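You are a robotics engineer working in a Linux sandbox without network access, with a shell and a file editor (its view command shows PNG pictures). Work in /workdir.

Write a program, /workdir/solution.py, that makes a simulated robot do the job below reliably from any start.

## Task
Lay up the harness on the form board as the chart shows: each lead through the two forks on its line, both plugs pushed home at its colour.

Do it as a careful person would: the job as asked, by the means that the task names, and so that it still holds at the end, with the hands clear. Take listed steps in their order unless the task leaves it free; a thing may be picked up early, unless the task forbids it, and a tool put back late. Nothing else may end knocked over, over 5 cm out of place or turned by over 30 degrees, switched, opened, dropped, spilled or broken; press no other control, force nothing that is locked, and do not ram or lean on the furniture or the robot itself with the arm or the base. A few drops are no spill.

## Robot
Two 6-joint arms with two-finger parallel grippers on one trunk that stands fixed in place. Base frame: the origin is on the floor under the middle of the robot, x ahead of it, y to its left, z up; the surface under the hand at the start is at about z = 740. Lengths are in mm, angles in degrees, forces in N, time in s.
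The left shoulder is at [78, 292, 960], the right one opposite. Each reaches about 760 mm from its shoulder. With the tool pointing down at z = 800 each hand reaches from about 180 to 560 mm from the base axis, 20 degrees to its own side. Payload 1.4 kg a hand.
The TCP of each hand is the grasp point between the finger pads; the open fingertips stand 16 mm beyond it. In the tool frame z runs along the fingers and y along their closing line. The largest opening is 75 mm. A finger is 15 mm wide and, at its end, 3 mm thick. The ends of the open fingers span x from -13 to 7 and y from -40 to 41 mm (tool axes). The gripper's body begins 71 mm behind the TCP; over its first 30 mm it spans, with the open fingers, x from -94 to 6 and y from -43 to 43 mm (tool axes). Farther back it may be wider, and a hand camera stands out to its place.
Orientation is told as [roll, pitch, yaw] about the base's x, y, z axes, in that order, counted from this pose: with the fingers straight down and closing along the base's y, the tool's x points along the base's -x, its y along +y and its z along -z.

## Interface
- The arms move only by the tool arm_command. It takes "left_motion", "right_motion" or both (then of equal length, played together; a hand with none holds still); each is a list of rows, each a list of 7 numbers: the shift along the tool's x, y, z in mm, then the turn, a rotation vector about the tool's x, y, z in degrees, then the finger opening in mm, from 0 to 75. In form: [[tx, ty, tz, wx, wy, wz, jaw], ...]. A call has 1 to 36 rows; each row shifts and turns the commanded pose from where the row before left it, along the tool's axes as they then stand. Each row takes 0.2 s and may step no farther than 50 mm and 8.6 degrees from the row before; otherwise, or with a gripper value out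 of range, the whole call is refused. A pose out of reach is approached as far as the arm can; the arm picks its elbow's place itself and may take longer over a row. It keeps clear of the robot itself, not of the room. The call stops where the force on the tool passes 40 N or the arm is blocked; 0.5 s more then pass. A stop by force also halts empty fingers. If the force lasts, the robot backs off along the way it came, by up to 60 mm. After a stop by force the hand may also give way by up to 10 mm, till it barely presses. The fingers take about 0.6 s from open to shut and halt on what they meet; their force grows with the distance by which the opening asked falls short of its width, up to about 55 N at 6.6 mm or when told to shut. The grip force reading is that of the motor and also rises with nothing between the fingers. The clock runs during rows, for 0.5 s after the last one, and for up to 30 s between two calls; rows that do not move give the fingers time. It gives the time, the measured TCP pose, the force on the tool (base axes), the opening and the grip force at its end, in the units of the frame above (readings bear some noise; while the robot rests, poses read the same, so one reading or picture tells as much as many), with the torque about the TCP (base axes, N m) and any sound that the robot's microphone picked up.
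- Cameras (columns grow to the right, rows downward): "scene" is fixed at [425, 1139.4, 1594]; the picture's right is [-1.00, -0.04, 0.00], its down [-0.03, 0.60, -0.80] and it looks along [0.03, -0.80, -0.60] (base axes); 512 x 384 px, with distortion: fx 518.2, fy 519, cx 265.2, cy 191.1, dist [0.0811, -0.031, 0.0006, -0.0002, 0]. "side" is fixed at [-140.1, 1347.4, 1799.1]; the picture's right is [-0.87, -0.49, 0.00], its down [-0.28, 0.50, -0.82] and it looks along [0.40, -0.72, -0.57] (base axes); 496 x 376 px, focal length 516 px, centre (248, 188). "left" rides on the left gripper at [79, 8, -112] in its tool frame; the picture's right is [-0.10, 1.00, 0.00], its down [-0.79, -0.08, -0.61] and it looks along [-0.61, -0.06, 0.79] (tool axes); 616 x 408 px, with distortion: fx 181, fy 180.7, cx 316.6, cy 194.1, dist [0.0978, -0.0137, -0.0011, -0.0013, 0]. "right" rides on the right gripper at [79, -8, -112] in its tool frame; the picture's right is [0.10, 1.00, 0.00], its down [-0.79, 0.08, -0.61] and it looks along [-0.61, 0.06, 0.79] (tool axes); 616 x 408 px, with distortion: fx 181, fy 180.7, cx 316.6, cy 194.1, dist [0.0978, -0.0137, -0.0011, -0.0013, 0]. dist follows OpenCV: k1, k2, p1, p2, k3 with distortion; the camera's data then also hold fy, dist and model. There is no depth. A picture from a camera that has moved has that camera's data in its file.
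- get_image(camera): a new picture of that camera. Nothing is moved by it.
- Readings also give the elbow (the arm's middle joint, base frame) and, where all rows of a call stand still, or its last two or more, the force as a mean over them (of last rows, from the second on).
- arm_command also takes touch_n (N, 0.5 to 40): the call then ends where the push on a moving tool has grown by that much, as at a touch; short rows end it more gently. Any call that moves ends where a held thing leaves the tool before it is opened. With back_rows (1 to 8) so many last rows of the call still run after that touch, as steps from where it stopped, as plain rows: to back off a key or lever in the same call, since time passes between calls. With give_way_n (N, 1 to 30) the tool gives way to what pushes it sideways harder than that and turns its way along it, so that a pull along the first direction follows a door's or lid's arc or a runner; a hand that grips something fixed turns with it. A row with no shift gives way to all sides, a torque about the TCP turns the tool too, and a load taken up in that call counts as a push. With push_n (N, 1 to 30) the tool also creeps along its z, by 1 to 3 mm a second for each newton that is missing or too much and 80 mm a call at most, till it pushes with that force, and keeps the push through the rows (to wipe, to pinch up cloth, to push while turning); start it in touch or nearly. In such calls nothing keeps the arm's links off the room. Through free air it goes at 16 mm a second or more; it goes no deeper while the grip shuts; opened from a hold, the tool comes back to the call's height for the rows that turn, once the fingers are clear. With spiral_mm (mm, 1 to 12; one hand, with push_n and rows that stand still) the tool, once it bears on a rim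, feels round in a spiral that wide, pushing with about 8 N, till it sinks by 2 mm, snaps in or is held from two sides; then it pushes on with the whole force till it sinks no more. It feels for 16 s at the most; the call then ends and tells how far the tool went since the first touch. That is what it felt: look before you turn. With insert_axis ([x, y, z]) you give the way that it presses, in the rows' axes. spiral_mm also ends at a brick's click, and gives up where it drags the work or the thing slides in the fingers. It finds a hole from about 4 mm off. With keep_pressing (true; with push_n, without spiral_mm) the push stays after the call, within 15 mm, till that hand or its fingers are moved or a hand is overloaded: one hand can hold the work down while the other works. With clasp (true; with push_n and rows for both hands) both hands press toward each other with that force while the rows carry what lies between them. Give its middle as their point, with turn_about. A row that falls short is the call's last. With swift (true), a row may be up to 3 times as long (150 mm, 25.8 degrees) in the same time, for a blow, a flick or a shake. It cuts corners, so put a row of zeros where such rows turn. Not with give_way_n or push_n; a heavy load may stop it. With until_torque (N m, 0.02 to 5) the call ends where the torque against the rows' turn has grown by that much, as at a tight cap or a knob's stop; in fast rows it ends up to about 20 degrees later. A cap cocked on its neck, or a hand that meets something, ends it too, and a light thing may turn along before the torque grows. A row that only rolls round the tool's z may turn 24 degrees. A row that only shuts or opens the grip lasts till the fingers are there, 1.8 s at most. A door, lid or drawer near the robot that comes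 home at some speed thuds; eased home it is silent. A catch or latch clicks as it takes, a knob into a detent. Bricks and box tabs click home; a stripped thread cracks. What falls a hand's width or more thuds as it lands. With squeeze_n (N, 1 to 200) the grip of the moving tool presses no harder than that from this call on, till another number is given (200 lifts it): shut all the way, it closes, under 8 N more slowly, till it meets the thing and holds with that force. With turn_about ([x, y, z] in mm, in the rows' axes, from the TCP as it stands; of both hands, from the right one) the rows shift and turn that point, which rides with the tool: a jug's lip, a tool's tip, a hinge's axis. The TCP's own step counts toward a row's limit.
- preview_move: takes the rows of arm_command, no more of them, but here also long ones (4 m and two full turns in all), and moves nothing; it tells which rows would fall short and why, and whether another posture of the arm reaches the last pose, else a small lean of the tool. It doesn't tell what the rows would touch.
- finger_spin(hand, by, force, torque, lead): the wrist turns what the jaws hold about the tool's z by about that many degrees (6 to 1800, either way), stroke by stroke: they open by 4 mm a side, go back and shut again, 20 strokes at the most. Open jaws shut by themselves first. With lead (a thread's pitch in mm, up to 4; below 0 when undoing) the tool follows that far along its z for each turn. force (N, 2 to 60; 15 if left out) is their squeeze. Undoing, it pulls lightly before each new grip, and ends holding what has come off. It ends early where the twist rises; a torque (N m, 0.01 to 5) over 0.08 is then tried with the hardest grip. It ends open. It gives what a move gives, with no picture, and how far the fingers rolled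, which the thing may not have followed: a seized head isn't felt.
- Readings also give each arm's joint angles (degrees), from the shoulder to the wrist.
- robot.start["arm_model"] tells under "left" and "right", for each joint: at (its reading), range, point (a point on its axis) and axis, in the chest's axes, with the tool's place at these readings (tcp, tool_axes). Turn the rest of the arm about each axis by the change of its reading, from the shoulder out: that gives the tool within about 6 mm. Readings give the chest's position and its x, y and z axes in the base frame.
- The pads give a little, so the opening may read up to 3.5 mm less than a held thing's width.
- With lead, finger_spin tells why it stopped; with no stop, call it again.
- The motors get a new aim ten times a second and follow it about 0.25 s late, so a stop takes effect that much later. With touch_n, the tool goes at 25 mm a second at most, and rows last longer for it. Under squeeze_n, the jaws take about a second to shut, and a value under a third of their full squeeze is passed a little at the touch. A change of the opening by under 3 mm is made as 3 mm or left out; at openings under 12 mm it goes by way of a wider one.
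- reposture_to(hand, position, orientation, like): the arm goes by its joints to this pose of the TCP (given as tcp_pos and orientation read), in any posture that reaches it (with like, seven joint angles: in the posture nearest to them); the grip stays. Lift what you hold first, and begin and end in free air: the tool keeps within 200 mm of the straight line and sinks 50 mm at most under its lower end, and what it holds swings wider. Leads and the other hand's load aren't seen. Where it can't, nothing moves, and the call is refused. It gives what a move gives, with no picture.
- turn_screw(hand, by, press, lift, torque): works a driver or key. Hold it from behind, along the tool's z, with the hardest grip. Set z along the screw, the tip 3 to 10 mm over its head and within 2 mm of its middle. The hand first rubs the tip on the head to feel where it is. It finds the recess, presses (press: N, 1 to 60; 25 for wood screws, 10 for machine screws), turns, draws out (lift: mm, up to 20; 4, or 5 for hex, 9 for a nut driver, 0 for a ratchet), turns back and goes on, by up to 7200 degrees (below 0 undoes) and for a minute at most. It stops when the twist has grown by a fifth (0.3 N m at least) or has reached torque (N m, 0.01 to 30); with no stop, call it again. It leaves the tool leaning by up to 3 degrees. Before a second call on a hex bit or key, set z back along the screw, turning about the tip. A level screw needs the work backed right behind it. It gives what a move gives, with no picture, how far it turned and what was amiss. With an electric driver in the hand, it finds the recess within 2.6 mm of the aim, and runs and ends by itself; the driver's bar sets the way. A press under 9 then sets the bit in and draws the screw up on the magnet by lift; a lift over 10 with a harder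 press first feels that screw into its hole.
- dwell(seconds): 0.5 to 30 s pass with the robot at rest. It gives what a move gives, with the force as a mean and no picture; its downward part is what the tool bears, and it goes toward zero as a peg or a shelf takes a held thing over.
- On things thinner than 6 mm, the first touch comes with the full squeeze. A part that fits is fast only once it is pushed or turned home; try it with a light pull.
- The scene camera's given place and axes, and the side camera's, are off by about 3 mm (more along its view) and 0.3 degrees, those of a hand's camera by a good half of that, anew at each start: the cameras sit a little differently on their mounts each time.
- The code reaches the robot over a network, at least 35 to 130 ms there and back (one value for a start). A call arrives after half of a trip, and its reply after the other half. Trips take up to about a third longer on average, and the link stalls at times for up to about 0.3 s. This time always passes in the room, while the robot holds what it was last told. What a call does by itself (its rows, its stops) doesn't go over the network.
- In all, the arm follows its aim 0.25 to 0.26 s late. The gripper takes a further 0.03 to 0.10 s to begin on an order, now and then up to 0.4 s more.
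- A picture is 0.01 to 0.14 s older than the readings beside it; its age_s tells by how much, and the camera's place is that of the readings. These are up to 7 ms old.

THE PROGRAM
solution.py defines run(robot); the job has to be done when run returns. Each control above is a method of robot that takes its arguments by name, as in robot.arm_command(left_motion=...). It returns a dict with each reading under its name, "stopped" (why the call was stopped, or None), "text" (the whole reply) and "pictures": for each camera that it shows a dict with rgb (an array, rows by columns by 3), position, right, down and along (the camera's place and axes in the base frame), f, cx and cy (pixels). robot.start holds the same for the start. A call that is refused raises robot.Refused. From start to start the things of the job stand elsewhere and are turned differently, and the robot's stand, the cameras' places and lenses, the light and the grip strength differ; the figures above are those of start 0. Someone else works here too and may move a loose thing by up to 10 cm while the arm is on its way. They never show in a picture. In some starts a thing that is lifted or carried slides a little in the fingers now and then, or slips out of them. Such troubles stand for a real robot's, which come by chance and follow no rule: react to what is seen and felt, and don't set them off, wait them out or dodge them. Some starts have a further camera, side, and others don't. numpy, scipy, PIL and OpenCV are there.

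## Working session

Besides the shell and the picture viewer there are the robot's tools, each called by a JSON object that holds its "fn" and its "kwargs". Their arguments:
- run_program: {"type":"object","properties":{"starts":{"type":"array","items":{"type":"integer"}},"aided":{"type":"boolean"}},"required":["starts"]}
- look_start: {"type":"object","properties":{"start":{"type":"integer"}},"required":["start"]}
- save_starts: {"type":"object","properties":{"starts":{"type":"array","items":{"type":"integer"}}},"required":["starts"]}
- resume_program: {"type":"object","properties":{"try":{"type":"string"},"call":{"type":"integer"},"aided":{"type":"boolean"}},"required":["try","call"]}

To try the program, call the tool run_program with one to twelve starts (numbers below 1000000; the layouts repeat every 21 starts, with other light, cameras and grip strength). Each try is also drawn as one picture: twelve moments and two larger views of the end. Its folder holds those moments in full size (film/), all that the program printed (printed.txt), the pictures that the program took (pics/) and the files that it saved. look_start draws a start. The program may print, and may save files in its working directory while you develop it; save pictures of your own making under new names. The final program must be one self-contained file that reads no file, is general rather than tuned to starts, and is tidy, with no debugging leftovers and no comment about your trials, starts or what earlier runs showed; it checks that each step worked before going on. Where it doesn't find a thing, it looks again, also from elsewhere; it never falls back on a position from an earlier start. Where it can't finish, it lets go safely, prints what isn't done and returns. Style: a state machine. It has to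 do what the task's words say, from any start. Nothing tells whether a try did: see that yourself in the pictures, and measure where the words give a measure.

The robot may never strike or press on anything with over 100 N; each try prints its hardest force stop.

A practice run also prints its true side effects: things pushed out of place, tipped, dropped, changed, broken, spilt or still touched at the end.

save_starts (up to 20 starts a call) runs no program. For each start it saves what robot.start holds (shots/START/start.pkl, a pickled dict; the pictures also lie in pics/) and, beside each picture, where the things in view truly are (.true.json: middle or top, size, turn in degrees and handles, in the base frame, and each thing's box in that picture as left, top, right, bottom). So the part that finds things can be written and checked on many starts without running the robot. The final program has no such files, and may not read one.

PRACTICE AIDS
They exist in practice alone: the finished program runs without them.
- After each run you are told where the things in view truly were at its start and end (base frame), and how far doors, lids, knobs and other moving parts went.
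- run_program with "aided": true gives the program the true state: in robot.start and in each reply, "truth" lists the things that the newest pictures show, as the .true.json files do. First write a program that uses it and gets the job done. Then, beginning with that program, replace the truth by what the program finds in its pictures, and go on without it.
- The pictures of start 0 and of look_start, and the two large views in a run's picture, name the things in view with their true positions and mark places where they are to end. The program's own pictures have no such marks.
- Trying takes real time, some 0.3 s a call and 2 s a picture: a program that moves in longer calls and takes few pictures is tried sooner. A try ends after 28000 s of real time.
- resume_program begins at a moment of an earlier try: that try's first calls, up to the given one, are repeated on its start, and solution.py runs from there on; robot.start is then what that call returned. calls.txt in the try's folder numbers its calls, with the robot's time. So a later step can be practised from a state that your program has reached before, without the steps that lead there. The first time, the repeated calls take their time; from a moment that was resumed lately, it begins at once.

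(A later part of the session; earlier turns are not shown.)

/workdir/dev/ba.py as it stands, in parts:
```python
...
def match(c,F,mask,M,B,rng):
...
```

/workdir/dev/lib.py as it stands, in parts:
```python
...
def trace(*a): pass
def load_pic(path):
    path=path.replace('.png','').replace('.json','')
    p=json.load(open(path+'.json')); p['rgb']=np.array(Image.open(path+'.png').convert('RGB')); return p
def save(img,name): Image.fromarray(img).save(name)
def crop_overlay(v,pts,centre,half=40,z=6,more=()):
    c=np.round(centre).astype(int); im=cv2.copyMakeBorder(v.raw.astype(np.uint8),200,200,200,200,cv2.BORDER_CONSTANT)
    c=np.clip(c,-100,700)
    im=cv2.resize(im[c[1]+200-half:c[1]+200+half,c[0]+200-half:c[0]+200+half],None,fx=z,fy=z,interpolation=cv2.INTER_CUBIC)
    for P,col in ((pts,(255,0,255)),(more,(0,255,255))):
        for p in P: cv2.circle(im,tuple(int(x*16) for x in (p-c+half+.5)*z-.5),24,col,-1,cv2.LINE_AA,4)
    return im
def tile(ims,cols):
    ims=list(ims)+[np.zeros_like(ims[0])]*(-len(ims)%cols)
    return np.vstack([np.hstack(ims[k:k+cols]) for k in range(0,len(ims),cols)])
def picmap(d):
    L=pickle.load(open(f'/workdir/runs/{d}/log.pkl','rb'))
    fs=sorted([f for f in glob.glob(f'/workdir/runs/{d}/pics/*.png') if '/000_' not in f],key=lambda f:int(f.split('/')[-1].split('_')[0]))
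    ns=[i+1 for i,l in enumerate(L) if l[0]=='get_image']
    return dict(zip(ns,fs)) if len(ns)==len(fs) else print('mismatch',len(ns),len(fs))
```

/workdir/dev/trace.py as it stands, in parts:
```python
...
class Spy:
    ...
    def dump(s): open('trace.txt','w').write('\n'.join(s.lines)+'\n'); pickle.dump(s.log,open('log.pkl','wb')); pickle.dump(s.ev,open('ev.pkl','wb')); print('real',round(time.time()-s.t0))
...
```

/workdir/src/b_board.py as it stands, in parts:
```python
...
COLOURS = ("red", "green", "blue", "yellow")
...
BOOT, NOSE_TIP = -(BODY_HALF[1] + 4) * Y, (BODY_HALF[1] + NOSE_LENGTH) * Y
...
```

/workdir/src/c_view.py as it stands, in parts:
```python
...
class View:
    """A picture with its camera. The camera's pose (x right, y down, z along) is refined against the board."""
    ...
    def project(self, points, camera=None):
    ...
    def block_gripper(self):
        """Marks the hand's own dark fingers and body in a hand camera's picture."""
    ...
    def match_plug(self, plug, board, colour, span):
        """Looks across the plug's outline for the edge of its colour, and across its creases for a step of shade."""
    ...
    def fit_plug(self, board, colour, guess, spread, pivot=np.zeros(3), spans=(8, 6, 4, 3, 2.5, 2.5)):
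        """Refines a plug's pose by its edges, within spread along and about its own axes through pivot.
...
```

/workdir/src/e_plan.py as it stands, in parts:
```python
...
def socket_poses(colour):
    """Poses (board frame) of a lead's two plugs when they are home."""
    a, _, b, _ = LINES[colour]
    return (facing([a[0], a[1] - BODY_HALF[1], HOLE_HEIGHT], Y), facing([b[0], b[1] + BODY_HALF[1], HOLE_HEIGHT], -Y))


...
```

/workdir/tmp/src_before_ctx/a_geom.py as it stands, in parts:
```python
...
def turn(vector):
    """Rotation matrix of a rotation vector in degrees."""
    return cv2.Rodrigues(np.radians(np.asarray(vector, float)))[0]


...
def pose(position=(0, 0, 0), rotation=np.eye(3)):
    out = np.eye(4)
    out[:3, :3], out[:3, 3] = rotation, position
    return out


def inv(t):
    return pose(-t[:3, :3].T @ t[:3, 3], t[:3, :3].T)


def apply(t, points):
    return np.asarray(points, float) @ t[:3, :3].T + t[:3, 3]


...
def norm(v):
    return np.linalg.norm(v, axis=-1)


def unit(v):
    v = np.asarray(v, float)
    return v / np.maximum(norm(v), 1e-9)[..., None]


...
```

```bash
cd /workdir && grep -v ' ~ ' runs/046_start32/trace.txt | awk '{n=($1=="#")?$2:$1} n>=25 && n<=232' | cut -c1-185
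```

```text
25 found rA [416.1 419.8 747.5] -10.0 False
25 found rB [354.1 -65.2 747.5] 0.0 True
25 STATE  pick red
25 plan rA True 5/0
27 sight rA (261, 288) 0.91  err [ 0.5 -0.8  0.9] y-1 p-0 0.4
29 sight rA (231, 274) 0.91  err [ 0.4 -0.8  1.1] y-0 p-1 0.3
30 low rA [ 0.4  0.8 -0.3]
34 shut rA (207, 256) 0.93 boot [ 2.4 -0.5  8. ] [ 5.1 -2.2  1.4] w 7.0 err [-0.1 -0.9 -1.4] y-0 p-2 [-1.4 -1.   0.6]
34 plan rB True -25/0
36 sight rB (213, 243) 1.00  err [-0.2 -0.   3.3] y1 p-0 0.8
38 sight rB (177, 211) 0.98  err [-1.1  0.1  3.8] y-1 p1 0.7
40 low rB [-0.7 -1.5  0.1]
44 shut rB (157, 202) 0.90 boot [4.2 0.4 9. ] [-24.    4.9  -0.5] w 7.0 err [-2.4 -1.4  3.7] y-2 p3 [-0.2  1.3  2.6]
44 STATE  lift red
46 hold rA (285, 309) 0.98 boot [ 2.1 -0.6  8.1] [ 5.4 -3.1  1.1] w 7.0 err [ 0.2 -1.1 -1.5] y0 p-3
47 hold rB (175, 212) 0.93 boot [4.2 0.5 8.9] [-24.4   4.8  -0.5] w 7.0 err [-2.1 -1.6  2.8] y-1 p3
47 STATE  lay red
49 hold rA (198, 221) 0.79 boot [ 2.6 -0.3  8.1] [6.5 0.5 0.7] w 7.0 err [-0.   0.1 -0.3] y1 p1
50 hold rB (186, 201) 0.60 boot [4.2 0.  9.1] [-26.7   3.1   1. ] w 6.7 err [ 0.1 -1.4  2.7] y-1 p2
52 STATE  plug_in red
54 hold rA (169, 180) 1.00 boot [ 2.1 -0.4  8.2] [ 6.3 -2.9  0.8] w 7.0 err [-0.4 -0.8 -1.2] y-1 p-3
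56 nose rA (159, 166) 0.95  err [ 0.1 -0.8 -1.4] y-0 p-5 TRUE [ 0.  -6.8 -0.7] p3 [ 0.3 -7.6 -4.1] -6.7 [ -0.  -51.6  -2.8] [ 1.8 -0.5  8.2] 7.0
58 nose rA (162, 168) 0.95  err [-0.4 -1.1 -2.3] y-0 p-4 TRUE [ 0.  -5.8  3.3] p3 [-0.3 -6.9 -0.8] -6.7 [ -0.5 -50.9   0.2] [ 1.8 -0.4  8.3] 7.0
58 sweep rA
60 nose rA (156, 164) 1.00  err [-0.4 -0.2 -1.8] y-1 p-4 TRUE [-0.4  0.1  3.5] p6 [-0.5  0.  -0.1] 0.0 [ -0.3 -44.   -1.4] [ 2.1 -0.4  8.3] 7.0
60 sweep rA
62 nose rA (156, 161) 0.97  err [-0.3 -0.9 -1.1] y-1 p-5 TRUE [-0.4  1.9 -0.2] p9 [-0.3  1.3 -3.3] 2.0 [ -0.3 -42.6  -6.5] [ 2.2 -0.4  8.3] 7.0
62 work rA
64 nose rA (156, 163) 0.95  err [ 0.1 -0.5 -1.9] y0 p-3 TRUE [0.  2.2 0.4] p1 [-0.   1.6 -2.9] 2.2 [  0.1 -42.3  -1. ] [ 2.6 -0.3  8.3] 6.7
64 work rA
66 nose rA (153, 161) 0.97  err [ 0.3 -1.  -2.1] y-0 p-6 TRUE [-0.4  2.2  0.3] p3 [ 0.1  1.2 -4.4] 2.1 [  0.5 -42.7  -2. ] [ 2.2 -0.3  8.3] 6.7
66 work rA
68 nose rA (155, 161) 0.97  err [ 0.4 -0.7 -1.8] y-1 p-5 TRUE [-0.8  2.2 -0.2] p2 [ 0.   1.5 -3.9] 2.3 [  0.7 -42.5  -1.9] [ 2.4 -0.3  8.3] 6.7
68 work rA
70 nose rA (175, 179) 0.97  err [ 0.1 -0.3 -0.6] y-0 p-1 TRUE [-0.3  6.2 -0.4] p-1 [-0.1  5.9 -1.4] 6.1 [  2.2 -38.1   0.1] [ 3.  -0.5  8.3] 6.4
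   # 71 stopped in row 7 (left hand): the arm was blocked; the commanded pose is now the measured one [] snap
72 push rA 28 snap [ 0.3 -2.4 -0.3]
73 nose rA (177, 183) 1.00  err [-0.  -1.3 -1.2] y0 p-4 TRUE [ 0.  12.2 -0.2] p2 [-0.2 10.9 -3. ] 11.6 [  0.1 -33.   -1.6] [ 2.7 -0.7  8.3] 6.4
73 STATE  plug_in red
75 hold rB (111, 120) 0.76 boot [4.6 0.4 8.8] [-25.4   3.6   0.5] w 6.7 err [-1.1 -1.7  1.6] y-0 p2
77 nose rB (114, 121) 0.76  err [-1.2 -1.   2.4] y-0 p2 TRUE [ -1.4 -12.2  -5.8] p-2 [ -0.2 -11.2  -2.4] -9.9 [  0.4 -55.2  -2.8] [4.6 0.7 8.7] 6.7
79 nose rB (108, 119) 0.78  err [-1.1 -2.2  2.6] y-1 p3 TRUE [ 1.  -7.2 -5.4] p-1 [ 2.6 -5.  -1.4] -9.9 [  1.8 -48.9  -3.3] [5.  0.1 8.8] 6.7
81 nose rB (111, 122) 0.68  err [-0.6 -2.3  3.2] y-0 p4 TRUE [-3.  -7.2 -0.4] p-1 [-2.3 -5.   4.6] -9.9 [ -2.5 -48.9   2. ] [5.6 0.2 8.8] 6.7
83 nose rB (108, 117) 0.82  err [-1.1 -2.2  3.1] y-1 p3 TRUE [-0.  -6.2 -7.4] p-1 [ 1.5 -4.  -2.9] -9.9 [  0.8 -48.   -4.8] [5.  0.3 8.8] 6.7
83 sweep rB
85 nose rB (108, 116) 0.83  err [-0.8 -1.8  3.1] y-2 p4 TRUE [-1.  -0.2 -8.4] p-1 [ 0.4  1.5 -3.6] 2.5 [ -0.7 -42.4  -6. ] [5.  0.2 8.9] 6.7
85 work rB
87 nose rB (115, 122) 0.82  err [-0.4 -1.3  1.8] y1 p3 TRUE [-0.6 -0.4 -7.3] p-8 [-0.4  1.  -4.1] 2.1 [ -0.7 -42.9  -0.6] [4.7 0.  9. ] 6.7
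87 work rB
89 nose rB (114, 122) 0.85  err [ 0.2 -0.7  1.6] y2 p2 TRUE [-0.6 -0.4 -7.9] p-7 [-1.5  0.4 -5.6] 2.1 [ -0.9 -43.4  -1.5] [4.5 0.1 9. ] 6.4
89 work rB
91 nose rB (116, 124) 0.79  err [-0.5 -1.2  2.6] y3 p4 TRUE [-0.6 -0.8 -9.4] p-13 [-1.2  0.7 -5. ] 2.2 [  0.1 -42.8   1.6] [5.  0.3 9. ] 6.4
91 work rB
93 nose rB (116, 122) 0.71  err [-0.1 -2.6  3.6] y2 p9 TRUE [ -1.6  -1.  -14. ] p-22 [-2.5  2.8 -6.7] 4.7 [ -1.5 -40.1   3. ] [ 6.2 -0.   9.2] 6.4
   # 94 stopped in row 6 (right hand): the arm was blocked; the commanded pose is now the measured one [] pop
95 push rB 28 - [-0.7 -0.3 -0.3]
96 nose rB (139, 144) 0.53  err [-14.7 -41.7  21.8] y48 p45 TRUE [ -5.9 -21.9 -13.2] p-53 [-1.4 34.2 24.5] -9.9 [-3.1 -9.3 30.5] [ 6.2 -0.   9.2] 2.9
98 nose rB (133, 141) 0.31  err [-12.8 -43.   19.8] y48 p43 TRUE [  2.8 -63.1 -15.9] p-52 [ 4.6 -6.5 18.8] -9.9 [  5.  -49.9  26. ] [ 6.2 -0.   9.2] 2.9
99 hold rB (134, 143) 0.50 boot [ 6.2 -0.   9.2] [-17.1  -9.7   1.9] w 2.9 err [-12.7 -43.   19.7] y48 p43
102 nose rB (99, 105) 0.29  err [-19.6 -50.    8.3] y52 p4 TRUE [ 11.9 -48.4 -13. ] p0 [12.7 10.7 -2.9] -9.9 [ 12.4 -33.2  -6.1] [ 6.2 -0.   9.2] 2.9
104 nose rB (97, 106) 0.31  err [-18.8 -50.    8.9] y53 p5 TRUE [ 11.9 -48.4 -13. ] p0 [11.5 10.7 -1.9] -9.9 [ 12.1 -33.1  -5.9] [ 6.2 -0.   9.2] 2.9
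106 nose rB (100, 108) 0.31  err [-18.1 -50.1   9.3] y52 p6 TRUE [ 11.7 -48.1 -13. ] p0 [10.5 10.8 -1.3] -9.9 [ 11.6 -33.   -5.6] [ 6.2 -0.   9.2] 2.9
108 nose rB (96, 104) 0.42  err [-16.7 -50.5   9.4] y51 p6 TRUE [ 10.1 -47.5 -13. ] p0 [ 7.8 11.1 -1.1] -9.9 [  9.5 -32.6  -5.7] [ 6.2 -0.   9.2] 2.9
108 sweep rB
110 nose rB (96, 108) 0.00  err [-15.3 -51.8   9.8] y50 p7 TRUE [  7.3 -47.5 -13. ] p0 [ 3.8 11.4 -0.4] -9.9 [  6.5 -32.2  -5.6] [ 6.2 -0.   9.2] 2.9
110 sweep rB
112 nose rB (98, 108) 0.00  err [-14.7 -51.9  10. ] y49 p7 TRUE [  7.  -47.2 -13. ] p0 [ 3.1 11.5 -0.2] -9.9 [  6.  -32.1  -5.4] [ 6.2 -0.   9.2] 2.9
112 sweep rB
114 nose rB (99, 109) 0.00  err [-13.1 -52.4  10.3] y47 p8 TRUE [  5.1 -46.4 -13. ] p0 [ 0.1 11.9  0.5] 12.0 [  3.9 -31.5  -5.3] [ 6.2 -0.   9.2] 2.9
115 push rB 28 - [-2.3 -2.5  6.7]
116 nose rB (129, 133) 0.00  err [-13.5 -53.7  14. ] y40 p18 TRUE [  6.3 -18.2 -13.9] p-7 [ 4.3 40.1  7.5] -9.9 [ 6.5 -3.1 -0.7] [ 6.2 -0.   9.2] 2.6
118 nose rB (114, 120) 0.26  err [-19.8 -43.5  17.3] y70 p23 TRUE [ 15.5 -42.6 -14.6] p-11 [12.1 14.7 12.4] -9.9 [ 15.3 -28.2   3. ] [ 6.2 -0.   9.2] 2.6
120 nose rB (117, 123) 0.34  err [-19.2 -41.   20.5] y77 p31 TRUE [ 15.5 -47.8 -16.8] p-19 [10.9  9.2 16.3] -9.9 [ 15.1 -33.7   7.5] [ 6.2 -0.   9.2] 2.6
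122 nose rB (122, 128) 0.00  err [-18.2 -40.6  21.2] y77 p33 TRUE [ 15.2 -47.9 -16.6] p-21 [ 9.8  8.8 18.3] -9.9 [ 14.3 -34.    9. ] [ 6.2 -0.   9.2] 2.6
124 nose rB (124, 129) 0.00  err [-17.8 -40.3  21.9] y77 p36 TRUE [ 13.8 -47.6 -16.4] p-23 [ 8.1  8.4 20.2] -9.9 [ 13.  -34.3  10.5] [ 6.2 -0.   9.2] 2.6
126 nose rB (119, 125) 0.00  err [-19.  -41.6  22.1] y79 p33 TRUE [ 11.3 -50.3 -16.6] p-21 [ 5.9  7.7 19.2] -9.9 [ 11.5 -34.9   9.8] [ 6.2 -0.   9.2] 2.6
128 nose rB (125, 132) 0.00  err [-17.4 -42.2  22.9] y78 p34 TRUE [ 11.1 -50.5 -16.6] p-21 [ 4.1  7.2 20.2] -9.9 [ 10.2 -35.3  10.5] [ 6.2 -0.   9.2] 2.6
130 nose rB (126, 132) 0.29  err [-15.9 -42.7  23.4] y78 p33 TRUE [ 11.1 -51.1 -16.2] p-20 [ 2.4  6.6 20.8] -9.9 [  8.8 -35.8  10.9] [ 6.2 -0.   9.2] 2.6
   # 131 None ['right hand out of reach, approached as far as the arm can: row 4 (row 4: the arm would meet the other arm; short by 3.0 mm and 2.0 degrees)'] None
133 nose rB (125, 132) 0.00  err [-15.8 -42.7  23.4] y78 p33 TRUE [ 11.1 -51.1 -16.2] p-20 [ 2.3  6.6 20.8] -9.9 [  8.8 -35.8  10.9] [ 6.2 -0.   9.2] 2.6
   # 134 None ['right hand out of reach, approached as far as the arm can: row 1 (row 1: the arm would meet the other arm; short by 10.0 mm and 2.0 degrees)'] None
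136 nose rB (123, 131) 0.17  err [-15.8 -42.7  23.5] y78 p33 TRUE [ 11.1 -51.1 -16.2] p-20 [ 2.3  6.6 20.9] -9.9 [  8.8 -35.8  11. ] [ 6.2 -0.   9.2] 2.6
137 hold rB (126, 133) 0.32 boot [ 6.2 -0.   9.2] [-17.1  -9.7   1.9] w 2.6 err [-15.8 -42.7  23.5] y78 p33
140 nose rB (115, 120) 0.00  err [-21.7 -43.7  -0.6] y72 p-21 TRUE [ 27.  -47.3   5.3] p28 [28.3 13.3 -3.7] -9.9 [ 29.1 -30.4  -8.9] [ 6.2 -0.   9.2] 2.6
142 nose rB (116, 123) 0.00  err [-21.4 -45.1   2.1] y73 p-10 TRUE [ 25.4 -47.4  -0.6] p18 [24.  13.6 -2.7] -9.9 [ 26.6 -29.9  -8.5] [ 6.2 -0.   9.2] 2.6
144 nose rB (114, 122) 0.14  err [-20.1 -46.5  10. ] y75 p8 TRUE [ 18.3 -51.2 -13. ] p0 [13.4  9.9  0.2] -9.9 [ 18.4 -33.4  -5.7] [ 6.2 -0.   9.2] 2.6
146 nose rB (122, 127) 0.32  err [-17.7 -46.1  10.1] y75 p8 TRUE [ 14.9 -50.4 -13. ] p0 [7.  9.4 0.4] -9.9 [ 13.9 -33.6  -5.6] [ 6.2 -0.   9.2] 2.6
146 sweep rB
148 nose rB (123, 128) 0.34  err [-17.4 -46.9  10.1] y75 p8 TRUE [ 12.8 -51.1 -13. ] p0 [4.2 9.1 0.4] -9.9 [ 12.  -33.8  -5.6] [ 6.2 -0.   9.2] 2.6
148 sweep rB
150 nose rB (122, 127) 0.32  err [-16.2 -46.8  10.1] y75 p8 TRUE [ 12.6 -50.7 -13. ] p0 [2.7 9.  0.4] -9.9 [ 10.9 -33.9  -5.6] [ 6.2 -0.   9.2] 2.6
150 sweep rB
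152 nose rB (123, 128) 0.00  err [-16.  -47.6   9. ] y75 p7 TRUE [ 10.4 -51.3 -11.6] p1 [0.1 8.6 0.3] 8.7 [  9.  -34.   -5.7] [ 6.2 -0.   9.2] 2.6
153 push rB 28 - [-1.3 -2.   1.8]
154 nose rB (126, 133) 0.00  err [-17.  -47.   11.8] y73 p10 TRUE [  5.6 -20.7 -13. ] p0 [-2.7 39.1  2.8] -9.9 [ 4.2 -3.7 -4.6] [ 6.2 -0.   9.2] 2.3
156 nose rB (126, 135) 0.00  err [-19.4 -42.8  11.7] y82 p10 TRUE [ 11.8 -38.8 -11.2] p2 [ 4.2 19.7  4.9] -9.9 [ 11.9 -22.6  -4.6] [ 6.2 -0.   9.2] 2.3
158 nose rB (118, 128) 0.00  err [-16.5 -44.   13.1] y81 p11 TRUE [ 14.4 -47.6 -13. ] p0 [ 3.7 10.8  4.7] -9.9 [ 12.5 -31.4  -3.8] [ 6.2 -0.   9.2] 2.3
160 nose rB (124, 130) 0.00  err [-16.6 -44.4  12.8] y80 p11 TRUE [ 13.3 -48.2 -13. ] p0 [ 2.7 10.3  4.3] -9.9 [ 11.7 -32.   -4. ] [ 6.2 -0.   9.2] 2.3
162 nose rB (117, 127) 0.00  err [-15.9 -45.1  12.6] y77 p11 TRUE [ 12.8 -48.1 -13. ] p0 [ 1.8 10.   4.2] 10.5 [ 11.1 -32.3  -4.2] [ 6.2 -0.   9.2] 2.3
164 nose rB (117, 127) 0.00  err [-15.5 -46.6  12.6] y76 p11 TRUE [ 11.4 -49.3 -13. ] p0 [0.3 9.4 4.1] 9.8 [  9.9 -32.8  -4.2] [ 6.2 -0.   9.2] 2.3
166 nose rB (124, 129) 0.00  err [-14.7 -46.9  12.6] y76 p11 TRUE [ 10.2 -49.9 -13. ] p0 [-1.9  8.6  4.1] -9.9 [  8.4 -33.4  -4.1] [ 6.2 -0.   9.2] 2.3
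168 nose rB (123, 132) 0.00  err [-14.3 -47.4  12.9] y75 p11 TRUE [  9.  -50.6 -13. ] p0 [-3.4  8.   4.4] -9.9 [  7.1 -33.9  -3.9] [ 6.2 -0.   9.2] 2.3
170 nose rB (122, 130) 0.00  err [-13.6 -47.8  12.8] y74 p12 TRUE [  7.6 -50.8 -12.4] p-1 [-5.5  7.4  5.5] -9.9 [  5.6 -34.3  -3.1] [ 6.2 -0.   9.2] 2.6
   # 171 stopped in row 3 (right hand): the arm was blocked (hand on something outside); the commanded pose is now the measured one ['right hand out of reach, approached as far as the a
173 nose rB (135, 141) 0.00  err [-11.  -49.2  17.7] y70 p19 TRUE [  9.5 -53.5 -13.9] p-7 [-5.1  4.7 11.8] -9.9 [  6.2 -36.9   2.5] [ 6.2 -0.   9.2] 2.6
173 STATE  take_stock red
174 nose rA (157, 164) 0.97  err [ 0.2 -1.1 -2.3] y-1 p-4 TRUE [0.6 1.2 0.3] p3 [ 1.1  0.1 -3.7] 1.0 [  1.2 -43.9  -3. ] [ 3.9 -0.4  8.4] 6.4
176 nose rA (169, 176) 0.98  err [ 0.3 -0.7 -2.4] y-1 p-4 TRUE [  1.  -16.8  -0.7] p3 [  1.5 -17.5  -4.9] -9.9 [  1.1 -61.5  -3.9] [ 3.8 -0.3  8.5] 6.4
177 hold rA (168, 175) 0.98 boot [ 3.8 -0.3  8.5] [12.  -2.3  0.4] w 6.4 err [ 0.3 -0.7 -2.4] y-1 p-4
178 hold rB (135, 144) 0.00 boot [ 6.2 -0.   9.2] [-17.1  -9.7   1.9] w 2.6 err [-11.8 -49.   16.5] y70 p17
180 STATE  locate red
183 found rB [ 596.1 -114.   759.5] -90.0 False
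183 STATE  pick red
183 plan rB False False
183 STATE  hoist red
188 hang rA
189 hang rA
190 hold rA (85, 87) 0.98 boot [ 4.3 -0.4  8.5] [12.8 -0.6  0.1] w 6.1 err [ 4.5 -5.5  4.5] y2 p-1
193 hold rA (210, 212) 1.00 boot [ 4.2 -0.5  8.5] [13.1 -1.6  0.7] w 6.1 err [ 0.7 -1.6 -1.9] y-1 p-4
194 STATE  locate red
205 found rB [834.5 576.7 747.5] 100.0 True
205 STATE  pick red
205 STATE  hoist red
208 hang rA
211 hang rA
212 hold rA (82, 83) 1.00 boot [ 7.4 -0.5  8.7] [13.9  1.4 -1.2] w 4.9 err [ 2.9 -5.4  0.6] y-2 p-0
215 hold rA (208, 211) 1.00 boot [ 7.4 -0.3  8.7] [14.3  0.8 -0.9] w 4.9 err [ 0.1 -1.4 -2.1] y-0 p-3
216 STATE  locate red
219 found rB [368.1 -74.2 747.5] -30.0 False
219 STATE  pick red
219 plan rB False False
219 STATE  hoist red
222 hang rA
223 hang rA
224 hold rA (82, 83) 1.00 boot [ 7.8 -0.5  8.7] [14.7  2.3 -1.2] w 4.9 err [ 3.5 -5.3  1. ] y-3 p0
227 hold rA (208, 211) 1.00 boot [ 7.5 -0.3  8.7] [14.6  0.8 -0.8] w 4.9 err [ 0.2 -1.4 -1.6] y-1 p-3
228 STATE  locate red
231 found rB [365.1 -61.7 747.5] -110.0 False
231 STATE  pick red
231 plan rB False 5/0
```

View /workdir/runs/046_start32/film.png

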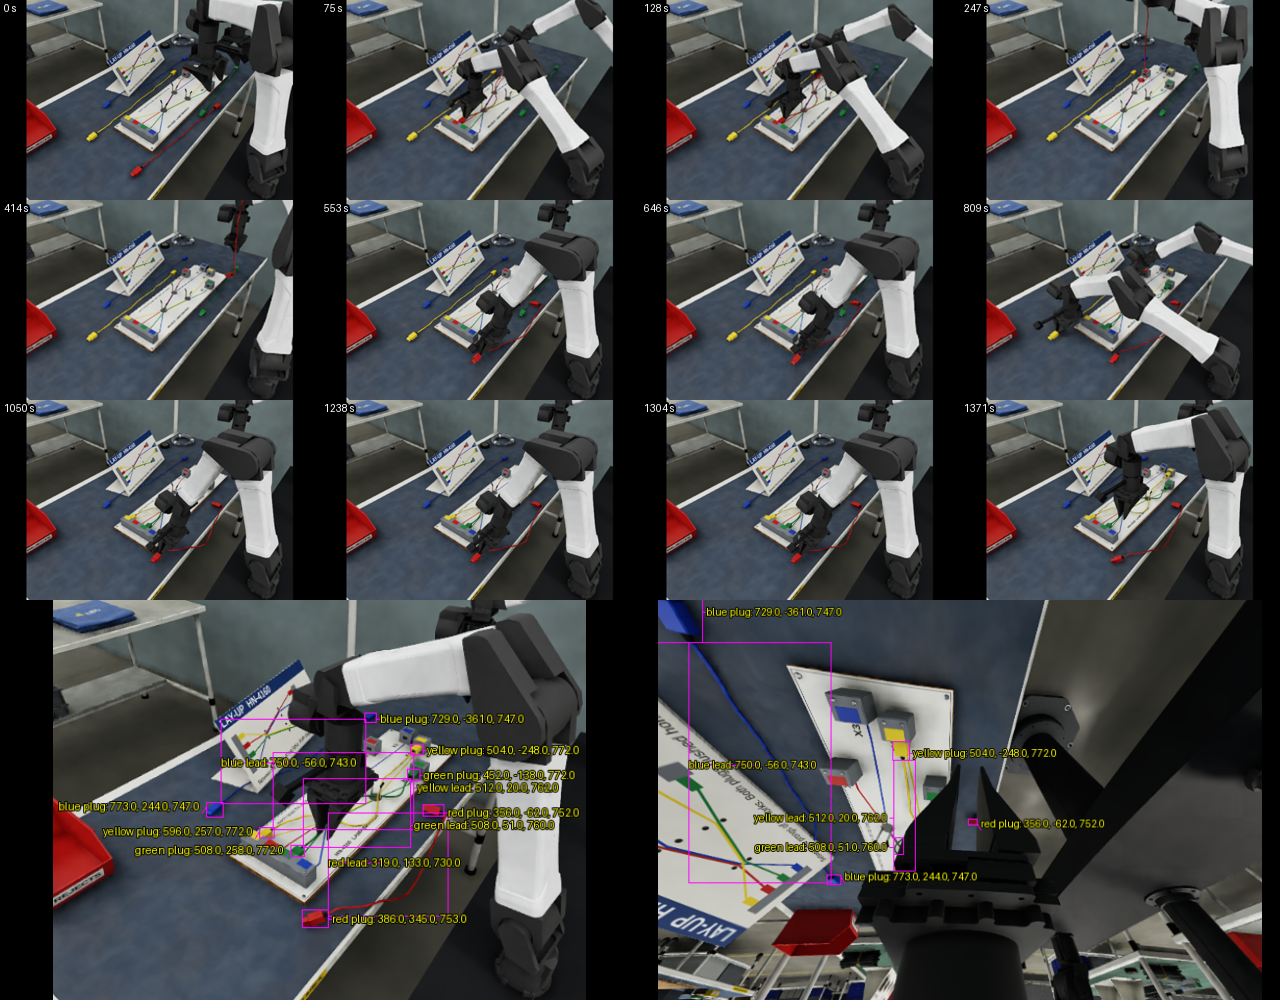

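```bash
cd /workdir && cat > dev/bias.py <<'EOF'
exec(open('/workdir/dev/lib.py').read())
import os
R=[]
def tpose(t):
    R_=turn(t['yaw']*Z)@turn((t['tilt']-90)*X); return pose(np.array(t['centre'])-2*R_[:,1]+[0,0,.0],R_)
for d in sorted(os.listdir('/workdir/runs')):
    if d[:3] not in sys.argv[1:]: continue
    last={}; seen={}
    for n,tag,col,i,cam,tool,p,s,t,board in pickle.load(open(f'/workdir/runs/{d}/ev.pkl','rb')):
        if not t: continue
        off=board[:3,3]-[530,50*round(board[1,3]/50),752]; TB=pose(board[:3,3]-off); F=TB@inv(board); p=F@p; cam=F@cam
        k=(col,i); nose=apply(p,NOSE_TIP); u=unit(nose-cam[:3,3]); tn=apply(tpose(t),NOSE_TIP)
        if tag in('sight','shut'):
            rest=759.5 if abs(p[0,3]-530)<105 and abs(p[1,3]-TB[1,3])<330 else 747.5
            last[k,tag]=((rest-nose[2])/-u[2],(rest-p[2,3])/-u[2],(nose-tn)@u,u[2],s)
            if tag=='shut': seen[k]=0
        if tag=='nose' and (k,'shut') in last and s>0.6:
            seen[k]+=1
            if seen[k]<=2 and norm(nose-tn)<15: R.append((d,n,col,i,last[k,'sight'],last[k,'shut'],(nose-tn)@u,s))
y=np.array([r[6] for r in R]); S=np.array([r[4] for r in R]); H=np.array([r[5] for r in R]); I=np.array([r[3] for r in R])
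print(len(y),'mean',y.mean(),'std',y.std(),np.percentile(y,[0,1,5,50,95,99,100]))
for name,A in (('sight nose',S[:,:1]),('shut nose',H[:,:1]),('shut body',H[:,1:2]),('shut true err',H[:,2:3]),('sight+shut',np.c_[S[:,0],H[:,0]]),('all',np.c_[S[:,0],H[:,:2]])):
    A=np.c_[A,np.ones(len(y))]; c=np.linalg.lstsq(A,y,rcond=None)[0]; r=y-A@c
    print(name,c,'std',r.std().round(2),np.percentile(r,[0,1,5,50,95,99,100]))
for i in (0,1): print(i,y[I==i].mean(),y[I==i].std())
pickle.dump(R,open('/workdir/tmp/bias.pkl','wb'))
EOF
python3 dev/bias.py 044 046 036
```

```text
494 mean 0.36990721560328527 std 3.187943619321627 [-6.48 -5.3  -4.24  1.08  4.6   5.28 10.63]
sight nose [0.63 1.3 ] std 2.76 [-6.42 -5.27 -4.25  0.69  3.64  5.3  10.31]
shut nose [0.67 0.76] std 2.25 [-4.84 -4.25 -3.35  0.24  3.03  7.29 10.68]
shut body [0.67 0.92] std 2.58 [-5.19 -4.41 -3.8   0.46  3.5   7.1  10.28]
shut true err [1.1  0.29] std 1.74 [-5.83 -4.86 -3.26  0.22  2.39  3.12 10.64]
sight+shut [-0.84  1.23 -0.17] std 2.04 [-5.65 -4.91 -3.45  0.1   2.89  4.85 10.97]
all [-0.19  2.24 -1.81 -0.08] std 1.79 [-5.85 -4.66 -3.43  0.16  2.56  3.47 11.61]
0 2.7703573002147657 1.8218813811622832
1 -2.089570330105198 2.285196469168319
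```

```bash
cd /workdir && cat > dev/bias2.py <<'EOF'
exec(open('/workdir/dev/lib.py').read())
R=pickle.load(open('/workdir/tmp/bias.pkl','rb'))
y=np.array([r[6] for r in R]); S=np.array([r[4] for r in R]); H=np.array([r[5] for r in R]); I=np.array([r[3] for r in R]); C=np.array([r[2] for r in R]); D=np.array([r[0] for r in R])
for i in (0,1):
    m=I==i
    print('arm',i,'sight',S[m,0].mean().round(2),S[m,0].std().round(2),'shut nose',H[m,0].mean().round(2),H[m,0].std().round(2),'shut body',H[m,1].mean().round(2),'true err',H[m,2].mean().round(2),H[m,2].std().round(2))
    for c in COLOURS: print('  ',c,y[m&(C==c)].mean().round(2),y[m&(C==c)].std().round(2))
    print('  per start',np.array([y[m&(D==d)].mean() for d in sorted(set(D))]).round(1))
    print('  within start std',np.std(np.concatenate([y[m&(D==d)]-y[m&(D==d)].mean() for d in set(D)])).round(2))
for name,A in (('none',np.zeros((len(y),0))),('sight nose',S[:,:1]),('shut nose',H[:,:1]),('shut body',H[:,1:2]),('shut true err',H[:,2:3]),('sight+shut',np.c_[S[:,0],H[:,0]]),('all',np.c_[S[:,0],H[:,:2]])):
    A=np.c_[A,I==0,I==1]; c=np.linalg.lstsq(A,y,rcond=None)[0]; r=y-A@c
    print(name,c,'std',r.std().round(2),np.percentile(r,[0,1,5,50,95,99,100]))
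for k in np.argsort(-np.abs(r))[:8]: print(R[k][:4],np.round(R[k][5],1),y[k].round(1),r[k].round(1),R[k][7])
EOF
python3 dev/bias2.py
```

```text
arm 0 sight -0.7 2.65 shut nose 0.99 3.24 shut body 0.1 true err 1.79 1.21
   red 2.76 1.35
   green 3.96 0.83
   blue 3.51 0.98
   yellow 1.01 2.1
  per start [3.1 2.9 3.7 3.2 3.6 2.7 1.3 4.1 2.5 3.5 3.3 3.7 2.5 2.3 3.1 3.5 2.4 2.7 3.4 3.2 3.3 2.4 2.2 3.1 2.4 4.1 2.1 2.9 3.2 2.5 0.4]
  within start std 1.6
arm 1 sight -2.3 2.13 shut nose -2.19 2.72 shut body -1.75 true err -1.68 2.09
   red -2.56 2.23
   green -2.36 2.2
   blue -2.34 2.17
   yellow -1.11 2.24
  per start [-1.8 -1.8 -1.  -1.3 -2.6 -3.1 -2.7 -2.6 -2.8 -3.6 -3.6 -1.7 -2.9 -3.   0.3 -3.1 -2.3 -2.8 -2.3 -2.9 -3.8 -2.5 -2.6 -0.6 -1.1 -2.7 -3.2  1.5  1.3 -3.2 -1.1]
  within start std 1.88
none [ 2.77 -2.09] std 2.06 [-8.09 -5.14 -2.99  0.02  3.78  5.32 12.72]
sight nose [ 0.36  3.02 -1.26] std 1.87 [-6.68 -4.02 -2.67 -0.07  3.59  5.46 12.46]
shut nose [ 0.42  2.35 -1.16] std 1.63 [-5.59 -3.38 -2.31 -0.18  3.07  4.22 12.31]
shut body [ 0.43  2.73 -1.34] std 1.73 [-6.12 -3.64 -2.32 -0.13  3.24  4.63 12.33]
shut true err [ 0.78  1.36 -0.77] std 1.57 [-5.9  -4.5  -2.7   0.14  2.34  3.5  11.61]
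sight+shut [-0.52  0.8   1.62 -1.54] std 1.53 [-4.61 -3.37 -2.44 -0.09  2.53  3.65 12.32]
all [-0.34  1.19 -0.6   1.42 -1.33] std 1.5 [-4.39 -3.3  -2.34 -0.01  2.56  3.47 12.36]
('046_start60', 355, 'blue', 1) [-1.2 -0.8 -0.3 -1.   1. ] 10.6 12.4 0.7586206896551724
('036_start6', 404, 'yellow', 0) [-1.5 -1.1 -0.4 -0.9  1. ] -3.9 -4.4 0.7441860465116279
('046_start37', 92, 'red', 1) [ 2.3  1.3  2.  -0.8  1. ] 5.3 4.1 0.8205128205128205
('046_start34', 281, 'yellow', 1) [-1.7 -1.3 -1.5 -1.   0.9] 2.2 3.9 0.7727272727272727
('036_start13', 289, 'blue', 1) [-0.  -1.   0.1 -1.   1. ] -3.8 -3.7 0.8809523809523809
('046_start60', 639, 'yellow', 0) [ 0.   0.3  1.  -0.9  0.9] 5.3 3.7 0.7906976744186046
('046_start34', 279, 'yellow', 1) [-1.7 -1.3 -1.5 -1.   0.9] 2.0 3.7 0.8863636363636364
('044_start23', 81, 'red', 1) [-1.3 -0.8 -0.5 -0.8  0.8] 1.7 3.4 0.8285714285714286
```

```bash
cd /workdir && cat > dev/bias3.py <<'EOF'
exec(open('/workdir/dev/lib.py').read())
import os,collections
acc={0:collections.defaultdict(list),1:collections.defaultdict(list)}; ims={0:[],1:[]}
for d in sorted(os.listdir('/workdir/runs')):
    if d[:3] not in sys.argv[1:]: continue
    M=picmap(d)
    for n,tag,col,i,cam,tool,p,s,t,board in pickle.load(open(f'/workdir/runs/{d}/ev.pkl','rb')):
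        if tag!='nose' or not t or s<0.8: continue
        TB=pose([530,50*round(board[1,3]/50),752]); S=TB@socket_poses(col)[i]
        if abs(apply(inv(S),t['centre'])[1]-2)>0.6 or abs(t['tilt']-90)>1: continue
        v=View(load_pic(M[n])); v.block_gripper(); v.camera=cam
        S=board@socket_poses(col)[i]
        eye=apply(inv(S),cam[:3,3])
        if abs(eye[0])>30: continue
        S2,sh=v.fit_plug(board,col,S,(1,1,0.01,0.01,1,3))
        pts,found,nn,outl,_=v.match_plug(S2,board,col,2.5)
        r=np.sum((found-v.project(apply(S2,pts)))*nn,1)
        for P,x,o in zip(pts,r,outl):
            key=('out' if o else 'crease',)+tuple(int(k) for k in (np.sign(P[0])*(abs(P[0])>9.3)*10+np.sign(P[0])*(6.6<abs(P[0])<7.3 and P[1]>14)*7,5*round(P[1]/5),np.sign(P[2])))
            acc[i][key].append(x)
        if len(ims[i])<6: ims[i].append(crop_overlay(v,v.project(apply(S2,pts)),v.project(S2[:3,3]),28,6,found))
for key in sorted(set(acc[0])|set(acc[1])):
    if len(acc[0][key])+len(acc[1][key])>40: print(key,*[f'{np.median(acc[i][key]):6.2f} ({len(acc[i][key]):3d})' if acc[i][key] else '     -     ' for i in (0,1)])
save(tile(ims[0][:4]+ims[1][:4],4),'/workdir/tmp/m.png')
EOF
python3 dev/bias3.py 044 046
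```

```text
('out', -10, -15, -1)  -0.47 ( 33)  -0.28 ( 54)
('out', -10, -15, 1)  -0.24 ( 33)  -0.41 ( 54)
('out', -10, -10, -1)  -0.32 ( 22)   0.08 ( 36)
('out', -10, -10, 1)  -0.17 ( 68)  -0.51 ( 66)
('out', -10, -5, -1)  -0.19 ( 22)   0.05 ( 36)
('out', -10, -5, 1)   0.00 ( 68)  -0.21 ( 66)
('out', -10, 0, -1)  -0.41 ( 21)  -0.13 ( 28)
('out', -10, 0, 1)  -0.05 ( 68)   0.06 ( 66)
('out', -10, 5, 1)  -0.13 ( 63)  -0.04 ( 38)
('out', 0, -15, 1)  -0.18 (175)  -0.09 (200)
('out', 10, -15, -1)  -0.17 ( 69)  -0.46 ( 45)
('out', 10, -15, 1)  -0.03 ( 69)  -0.46 ( 45)
('out', 10, -10, -1)  -0.15 ( 46)  -0.36 ( 30)
('out', 10, -10, 1)  -0.30 ( 44)  -0.30 ( 72)
('out', 10, -5, -1)  -0.16 ( 46)  -0.29 ( 29)
('out', 10, -5, 1)  -0.11 ( 44)  -0.06 ( 72)
('out', 10, 0, -1)  -0.20 ( 46)  -0.68 (  9)
('out', 10, 0, 1)  -0.06 ( 44)  -0.02 ( 72)
('out', 10, 5, 1)  -0.12 ( 38)  -0.02 ( 52)
```

View /workdir/tmp/m.png

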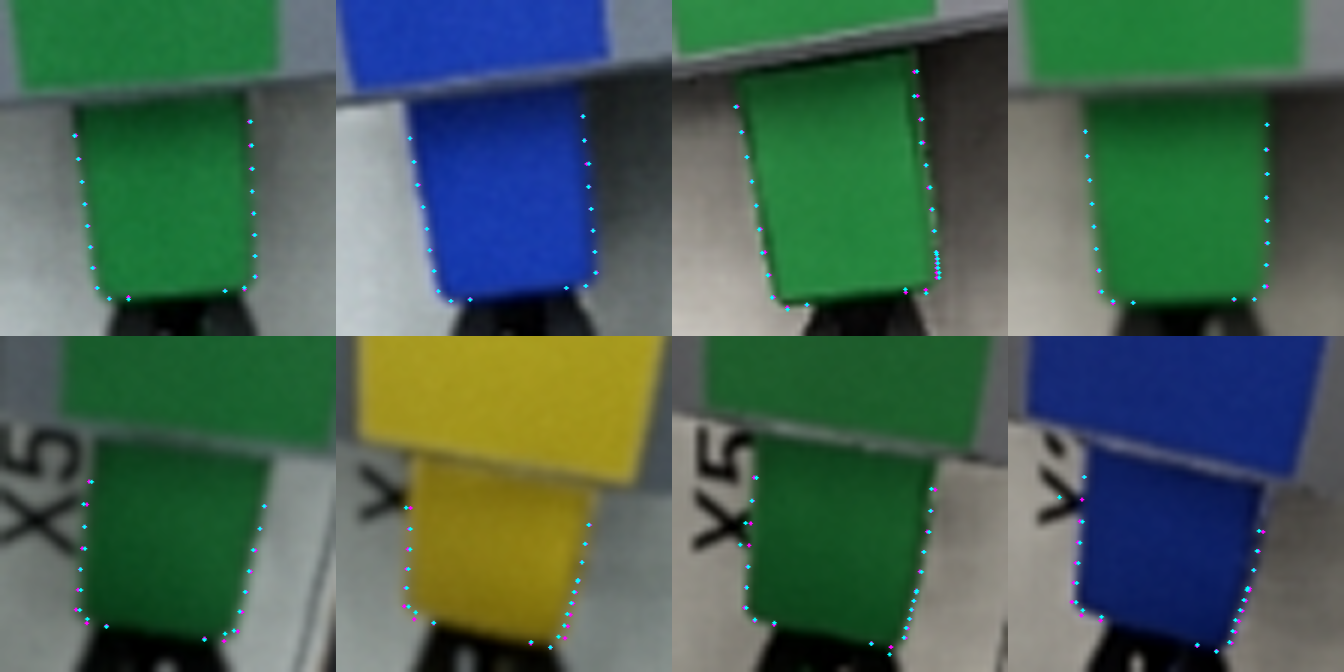

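```bash
cd /workdir && cat > dev/sweep.py <<'EOF'
exec(open('/workdir/dev/lib.py').read())
import os,re
def tpose(t):
    R_=turn(t['yaw']*Z)@turn((t['tilt']-90)*X); return pose(np.array(t['centre'])-2*R_[:,1]+[0,0,.0],R_)
R=[]
for d in sorted(os.listdir('/workdir/runs')):
    if d[:3] not in sys.argv[1:]: continue
    marks={int(l.split()[0]):l.split()[1] for l in open(f'/workdir/runs/{d}/trace.txt') if re.match(r'\d+ (sweep|work|push) ',l)}
    prev=None
    for n,tag,col,i,cam,tool,p,s,t,board in pickle.load(open(f'/workdir/runs/{d}/ev.pkl','rb')):
        if tag!='nose' or not t: prev=None; continue
        TB=pose([530,50*round(board[1,3]/50),752]); mouth=socket_poses(col)[i]@pose(14*Y)
        nose=apply(inv(board@mouth)@p,NOSE_TIP); boot=apply(inv(board@mouth)@p,BOOT); sight=nose-apply(inv(board@mouth),cam[:3,3]); u=unit(sight*(1,0,1))
        tn=apply(inv(TB@mouth)@tpose(t),NOSE_TIP); tb=apply(inv(TB@mouth)@tpose(t),BOOT)
        cur=dict(d=d,n=n,col=col,i=i,s=s,nose=nose,boot=boot,sight=sight,u=u,tn=tn,tb=tb)
        if prev and prev['n'] in marks and s>0.55: R.append((marks[prev['n']],prev,cur))
        prev=cur
pickle.dump(R,open('/workdir/tmp/sweep.pkl','wb'))
EOF
python3 dev/sweep.py 036 044 046
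cat > dev/sweep2.py <<'EOF'
exec(open('/workdir/dev/lib.py').read())
import matplotlib; matplotlib.use('Agg'); import matplotlib.pyplot as plt
R=pickle.load(open('/workdir/tmp/sweep.pkl','rb'))
fig,ax=plt.subplots(2,3,figsize=(15,9))
for kind,a,b in R:
    if kind=='push': continue
    i=b['i']; s=b['sight']; nose=b['nose']-(2.7,-2.2)[i]*unit(s); u=b['u']
    near=nose-s*(nose@u)/(s@u); ok=b['tn'][1]>1.0 and norm(b['tn'][::2])<3
    if norm(near[::2])>1.7: continue
    c='g' if b['tn'][1]>1.6 and ok else 'b' if ok else 'r'
    if kind=='sweep':
        ax[i,0].plot(near[1],nose@u,c+'.'); way=-1 if a['nose']@a['u']>2.5 else 1
        ax[i,1].plot(a['tn']@u+np.random.randn()*.1,b['tn']@u+np.random.randn()*.1,c+('v' if way>0 else '^'))
    else: ax[i,2].plot(near[1],nose@u,c+'.')
for i in (0,1):
    ax[i,0].set(xlim=(-5,8),ylim=(-12,12),xlabel='depth',ylabel='along'); ax[i,1].set(xlabel='true along before',ylabel='after',xlim=(-12,12),ylim=(-12,12)); ax[i,2].set(xlim=(-5,13),ylim=(-12,12))
    for k in range(3): ax[i,k].grid()
plt.tight_layout(); plt.savefig('/workdir/tmp/m.png',dpi=80)
EOF
python3 dev/sweep2.py
```

```text
Traceback (most recent call last):
  File "/workdir/dev/sweep2.py", line 2, in <module>
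    import matplotlib; matplotlib.use('Agg'); import matplotlib.pyplot as plt
    ^^^^^^^^^^^^^^^^^
ModuleNotFoundError: No module named 'matplotlib'
```

View /workdir/tmp/m.png

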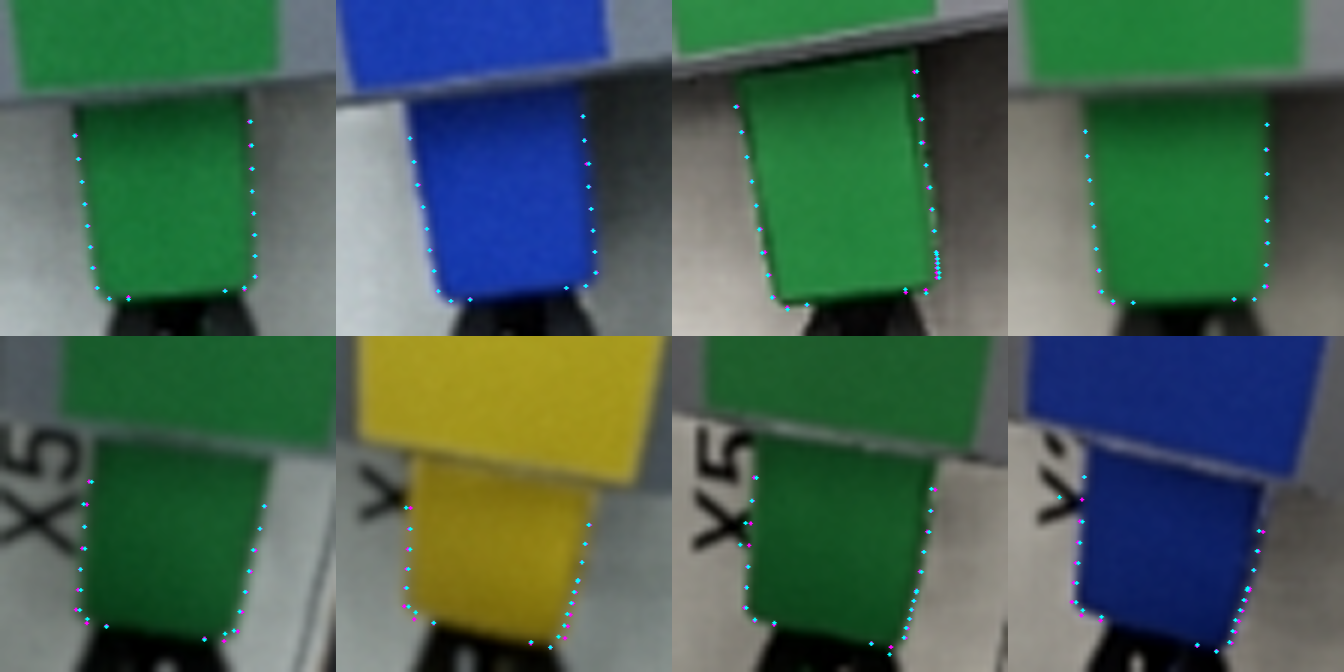

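```bash
cd /workdir && cat >> dev/lib.py <<'EOF'
class Plot:
    def __init__(s,xl,yl,title='',size=400):
        s.im=np.full((size,size,3),255,np.uint8); s.xl,s.yl,s.n=xl,yl,size
        for x in range(int(xl[0]),int(xl[1])+1):
            if x%2==0: cv2.line(s.im,s.at(x,yl[0]),s.at(x,yl[1]),(0,0,0) if x==0 else (225,225,225)); cv2.putText(s.im,str(x),(s.at(x,0)[0],size-3),0,.35,(0,0,0))
        for y in range(int(yl[0]),int(yl[1])+1):
            if y%2==0: cv2.line(s.im,s.at(xl[0],y),s.at(xl[1],y),(0,0,0) if y==0 else (225,225,225)); cv2.putText(s.im,str(y),(2,s.at(0,y)[1]),0,.35,(0,0,0))
        cv2.putText(s.im,title,(30,14),0,.45,(0,0,0))
    def at(s,x,y): return int((x-s.xl[0])/(s.xl[1]-s.xl[0])*s.n),int((s.yl[1]-y)/(s.yl[1]-s.yl[0])*s.n)
    def dot(s,x,y,c,r=2,f=-1): cv2.circle(s.im,s.at(x,y),r,{'r':(230,0,0),'g':(0,170,0),'b':(0,0,255),'k':(0,0,0)}[c],f)
EOF
cat > dev/sweep2.py <<'EOF'
exec(open('/workdir/dev/lib.py').read())
R=pickle.load(open('/workdir/tmp/sweep.pkl','rb'))
ax=[[Plot((-5,8),(-12,12),'sweep: depth / along'),Plot((-12,12),(-12,12),'true along before / after'),Plot((-5,13),(-12,12),'feed: depth / along')] for i in (0,1)]
for kind,a,b in R:
    if kind=='push': continue
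    i=b['i']; s=b['sight']; nose=b['nose']-(2.7,-2.2)[i]*unit(s); u=b['u']
    near=nose-s*(nose@u)/(s@u); ok=b['tn'][1]>0.9 and norm(b['tn'][::2])<3
    if norm(near[::2])>1.7: continue
    c='g' if b['tn'][1]>1.6 and ok else 'b' if ok else 'r'
    if kind=='sweep':
        ax[i][0].dot(near[1],nose@u,c); way=-1 if a['nose']@a['u']>2.5 else 1
        ax[i][1].dot(a['tn']@u+np.random.randn()*.1,b['tn']@u+np.random.randn()*.1,c,3,-1 if way>0 else 1)
    else: ax[i][2].dot(near[1],nose@u,c)
save(tile([p.im for r in ax for p in r],3),'/workdir/tmp/m.png')
EOF
python3 dev/sweep2.py
```

```text
(no output)
```

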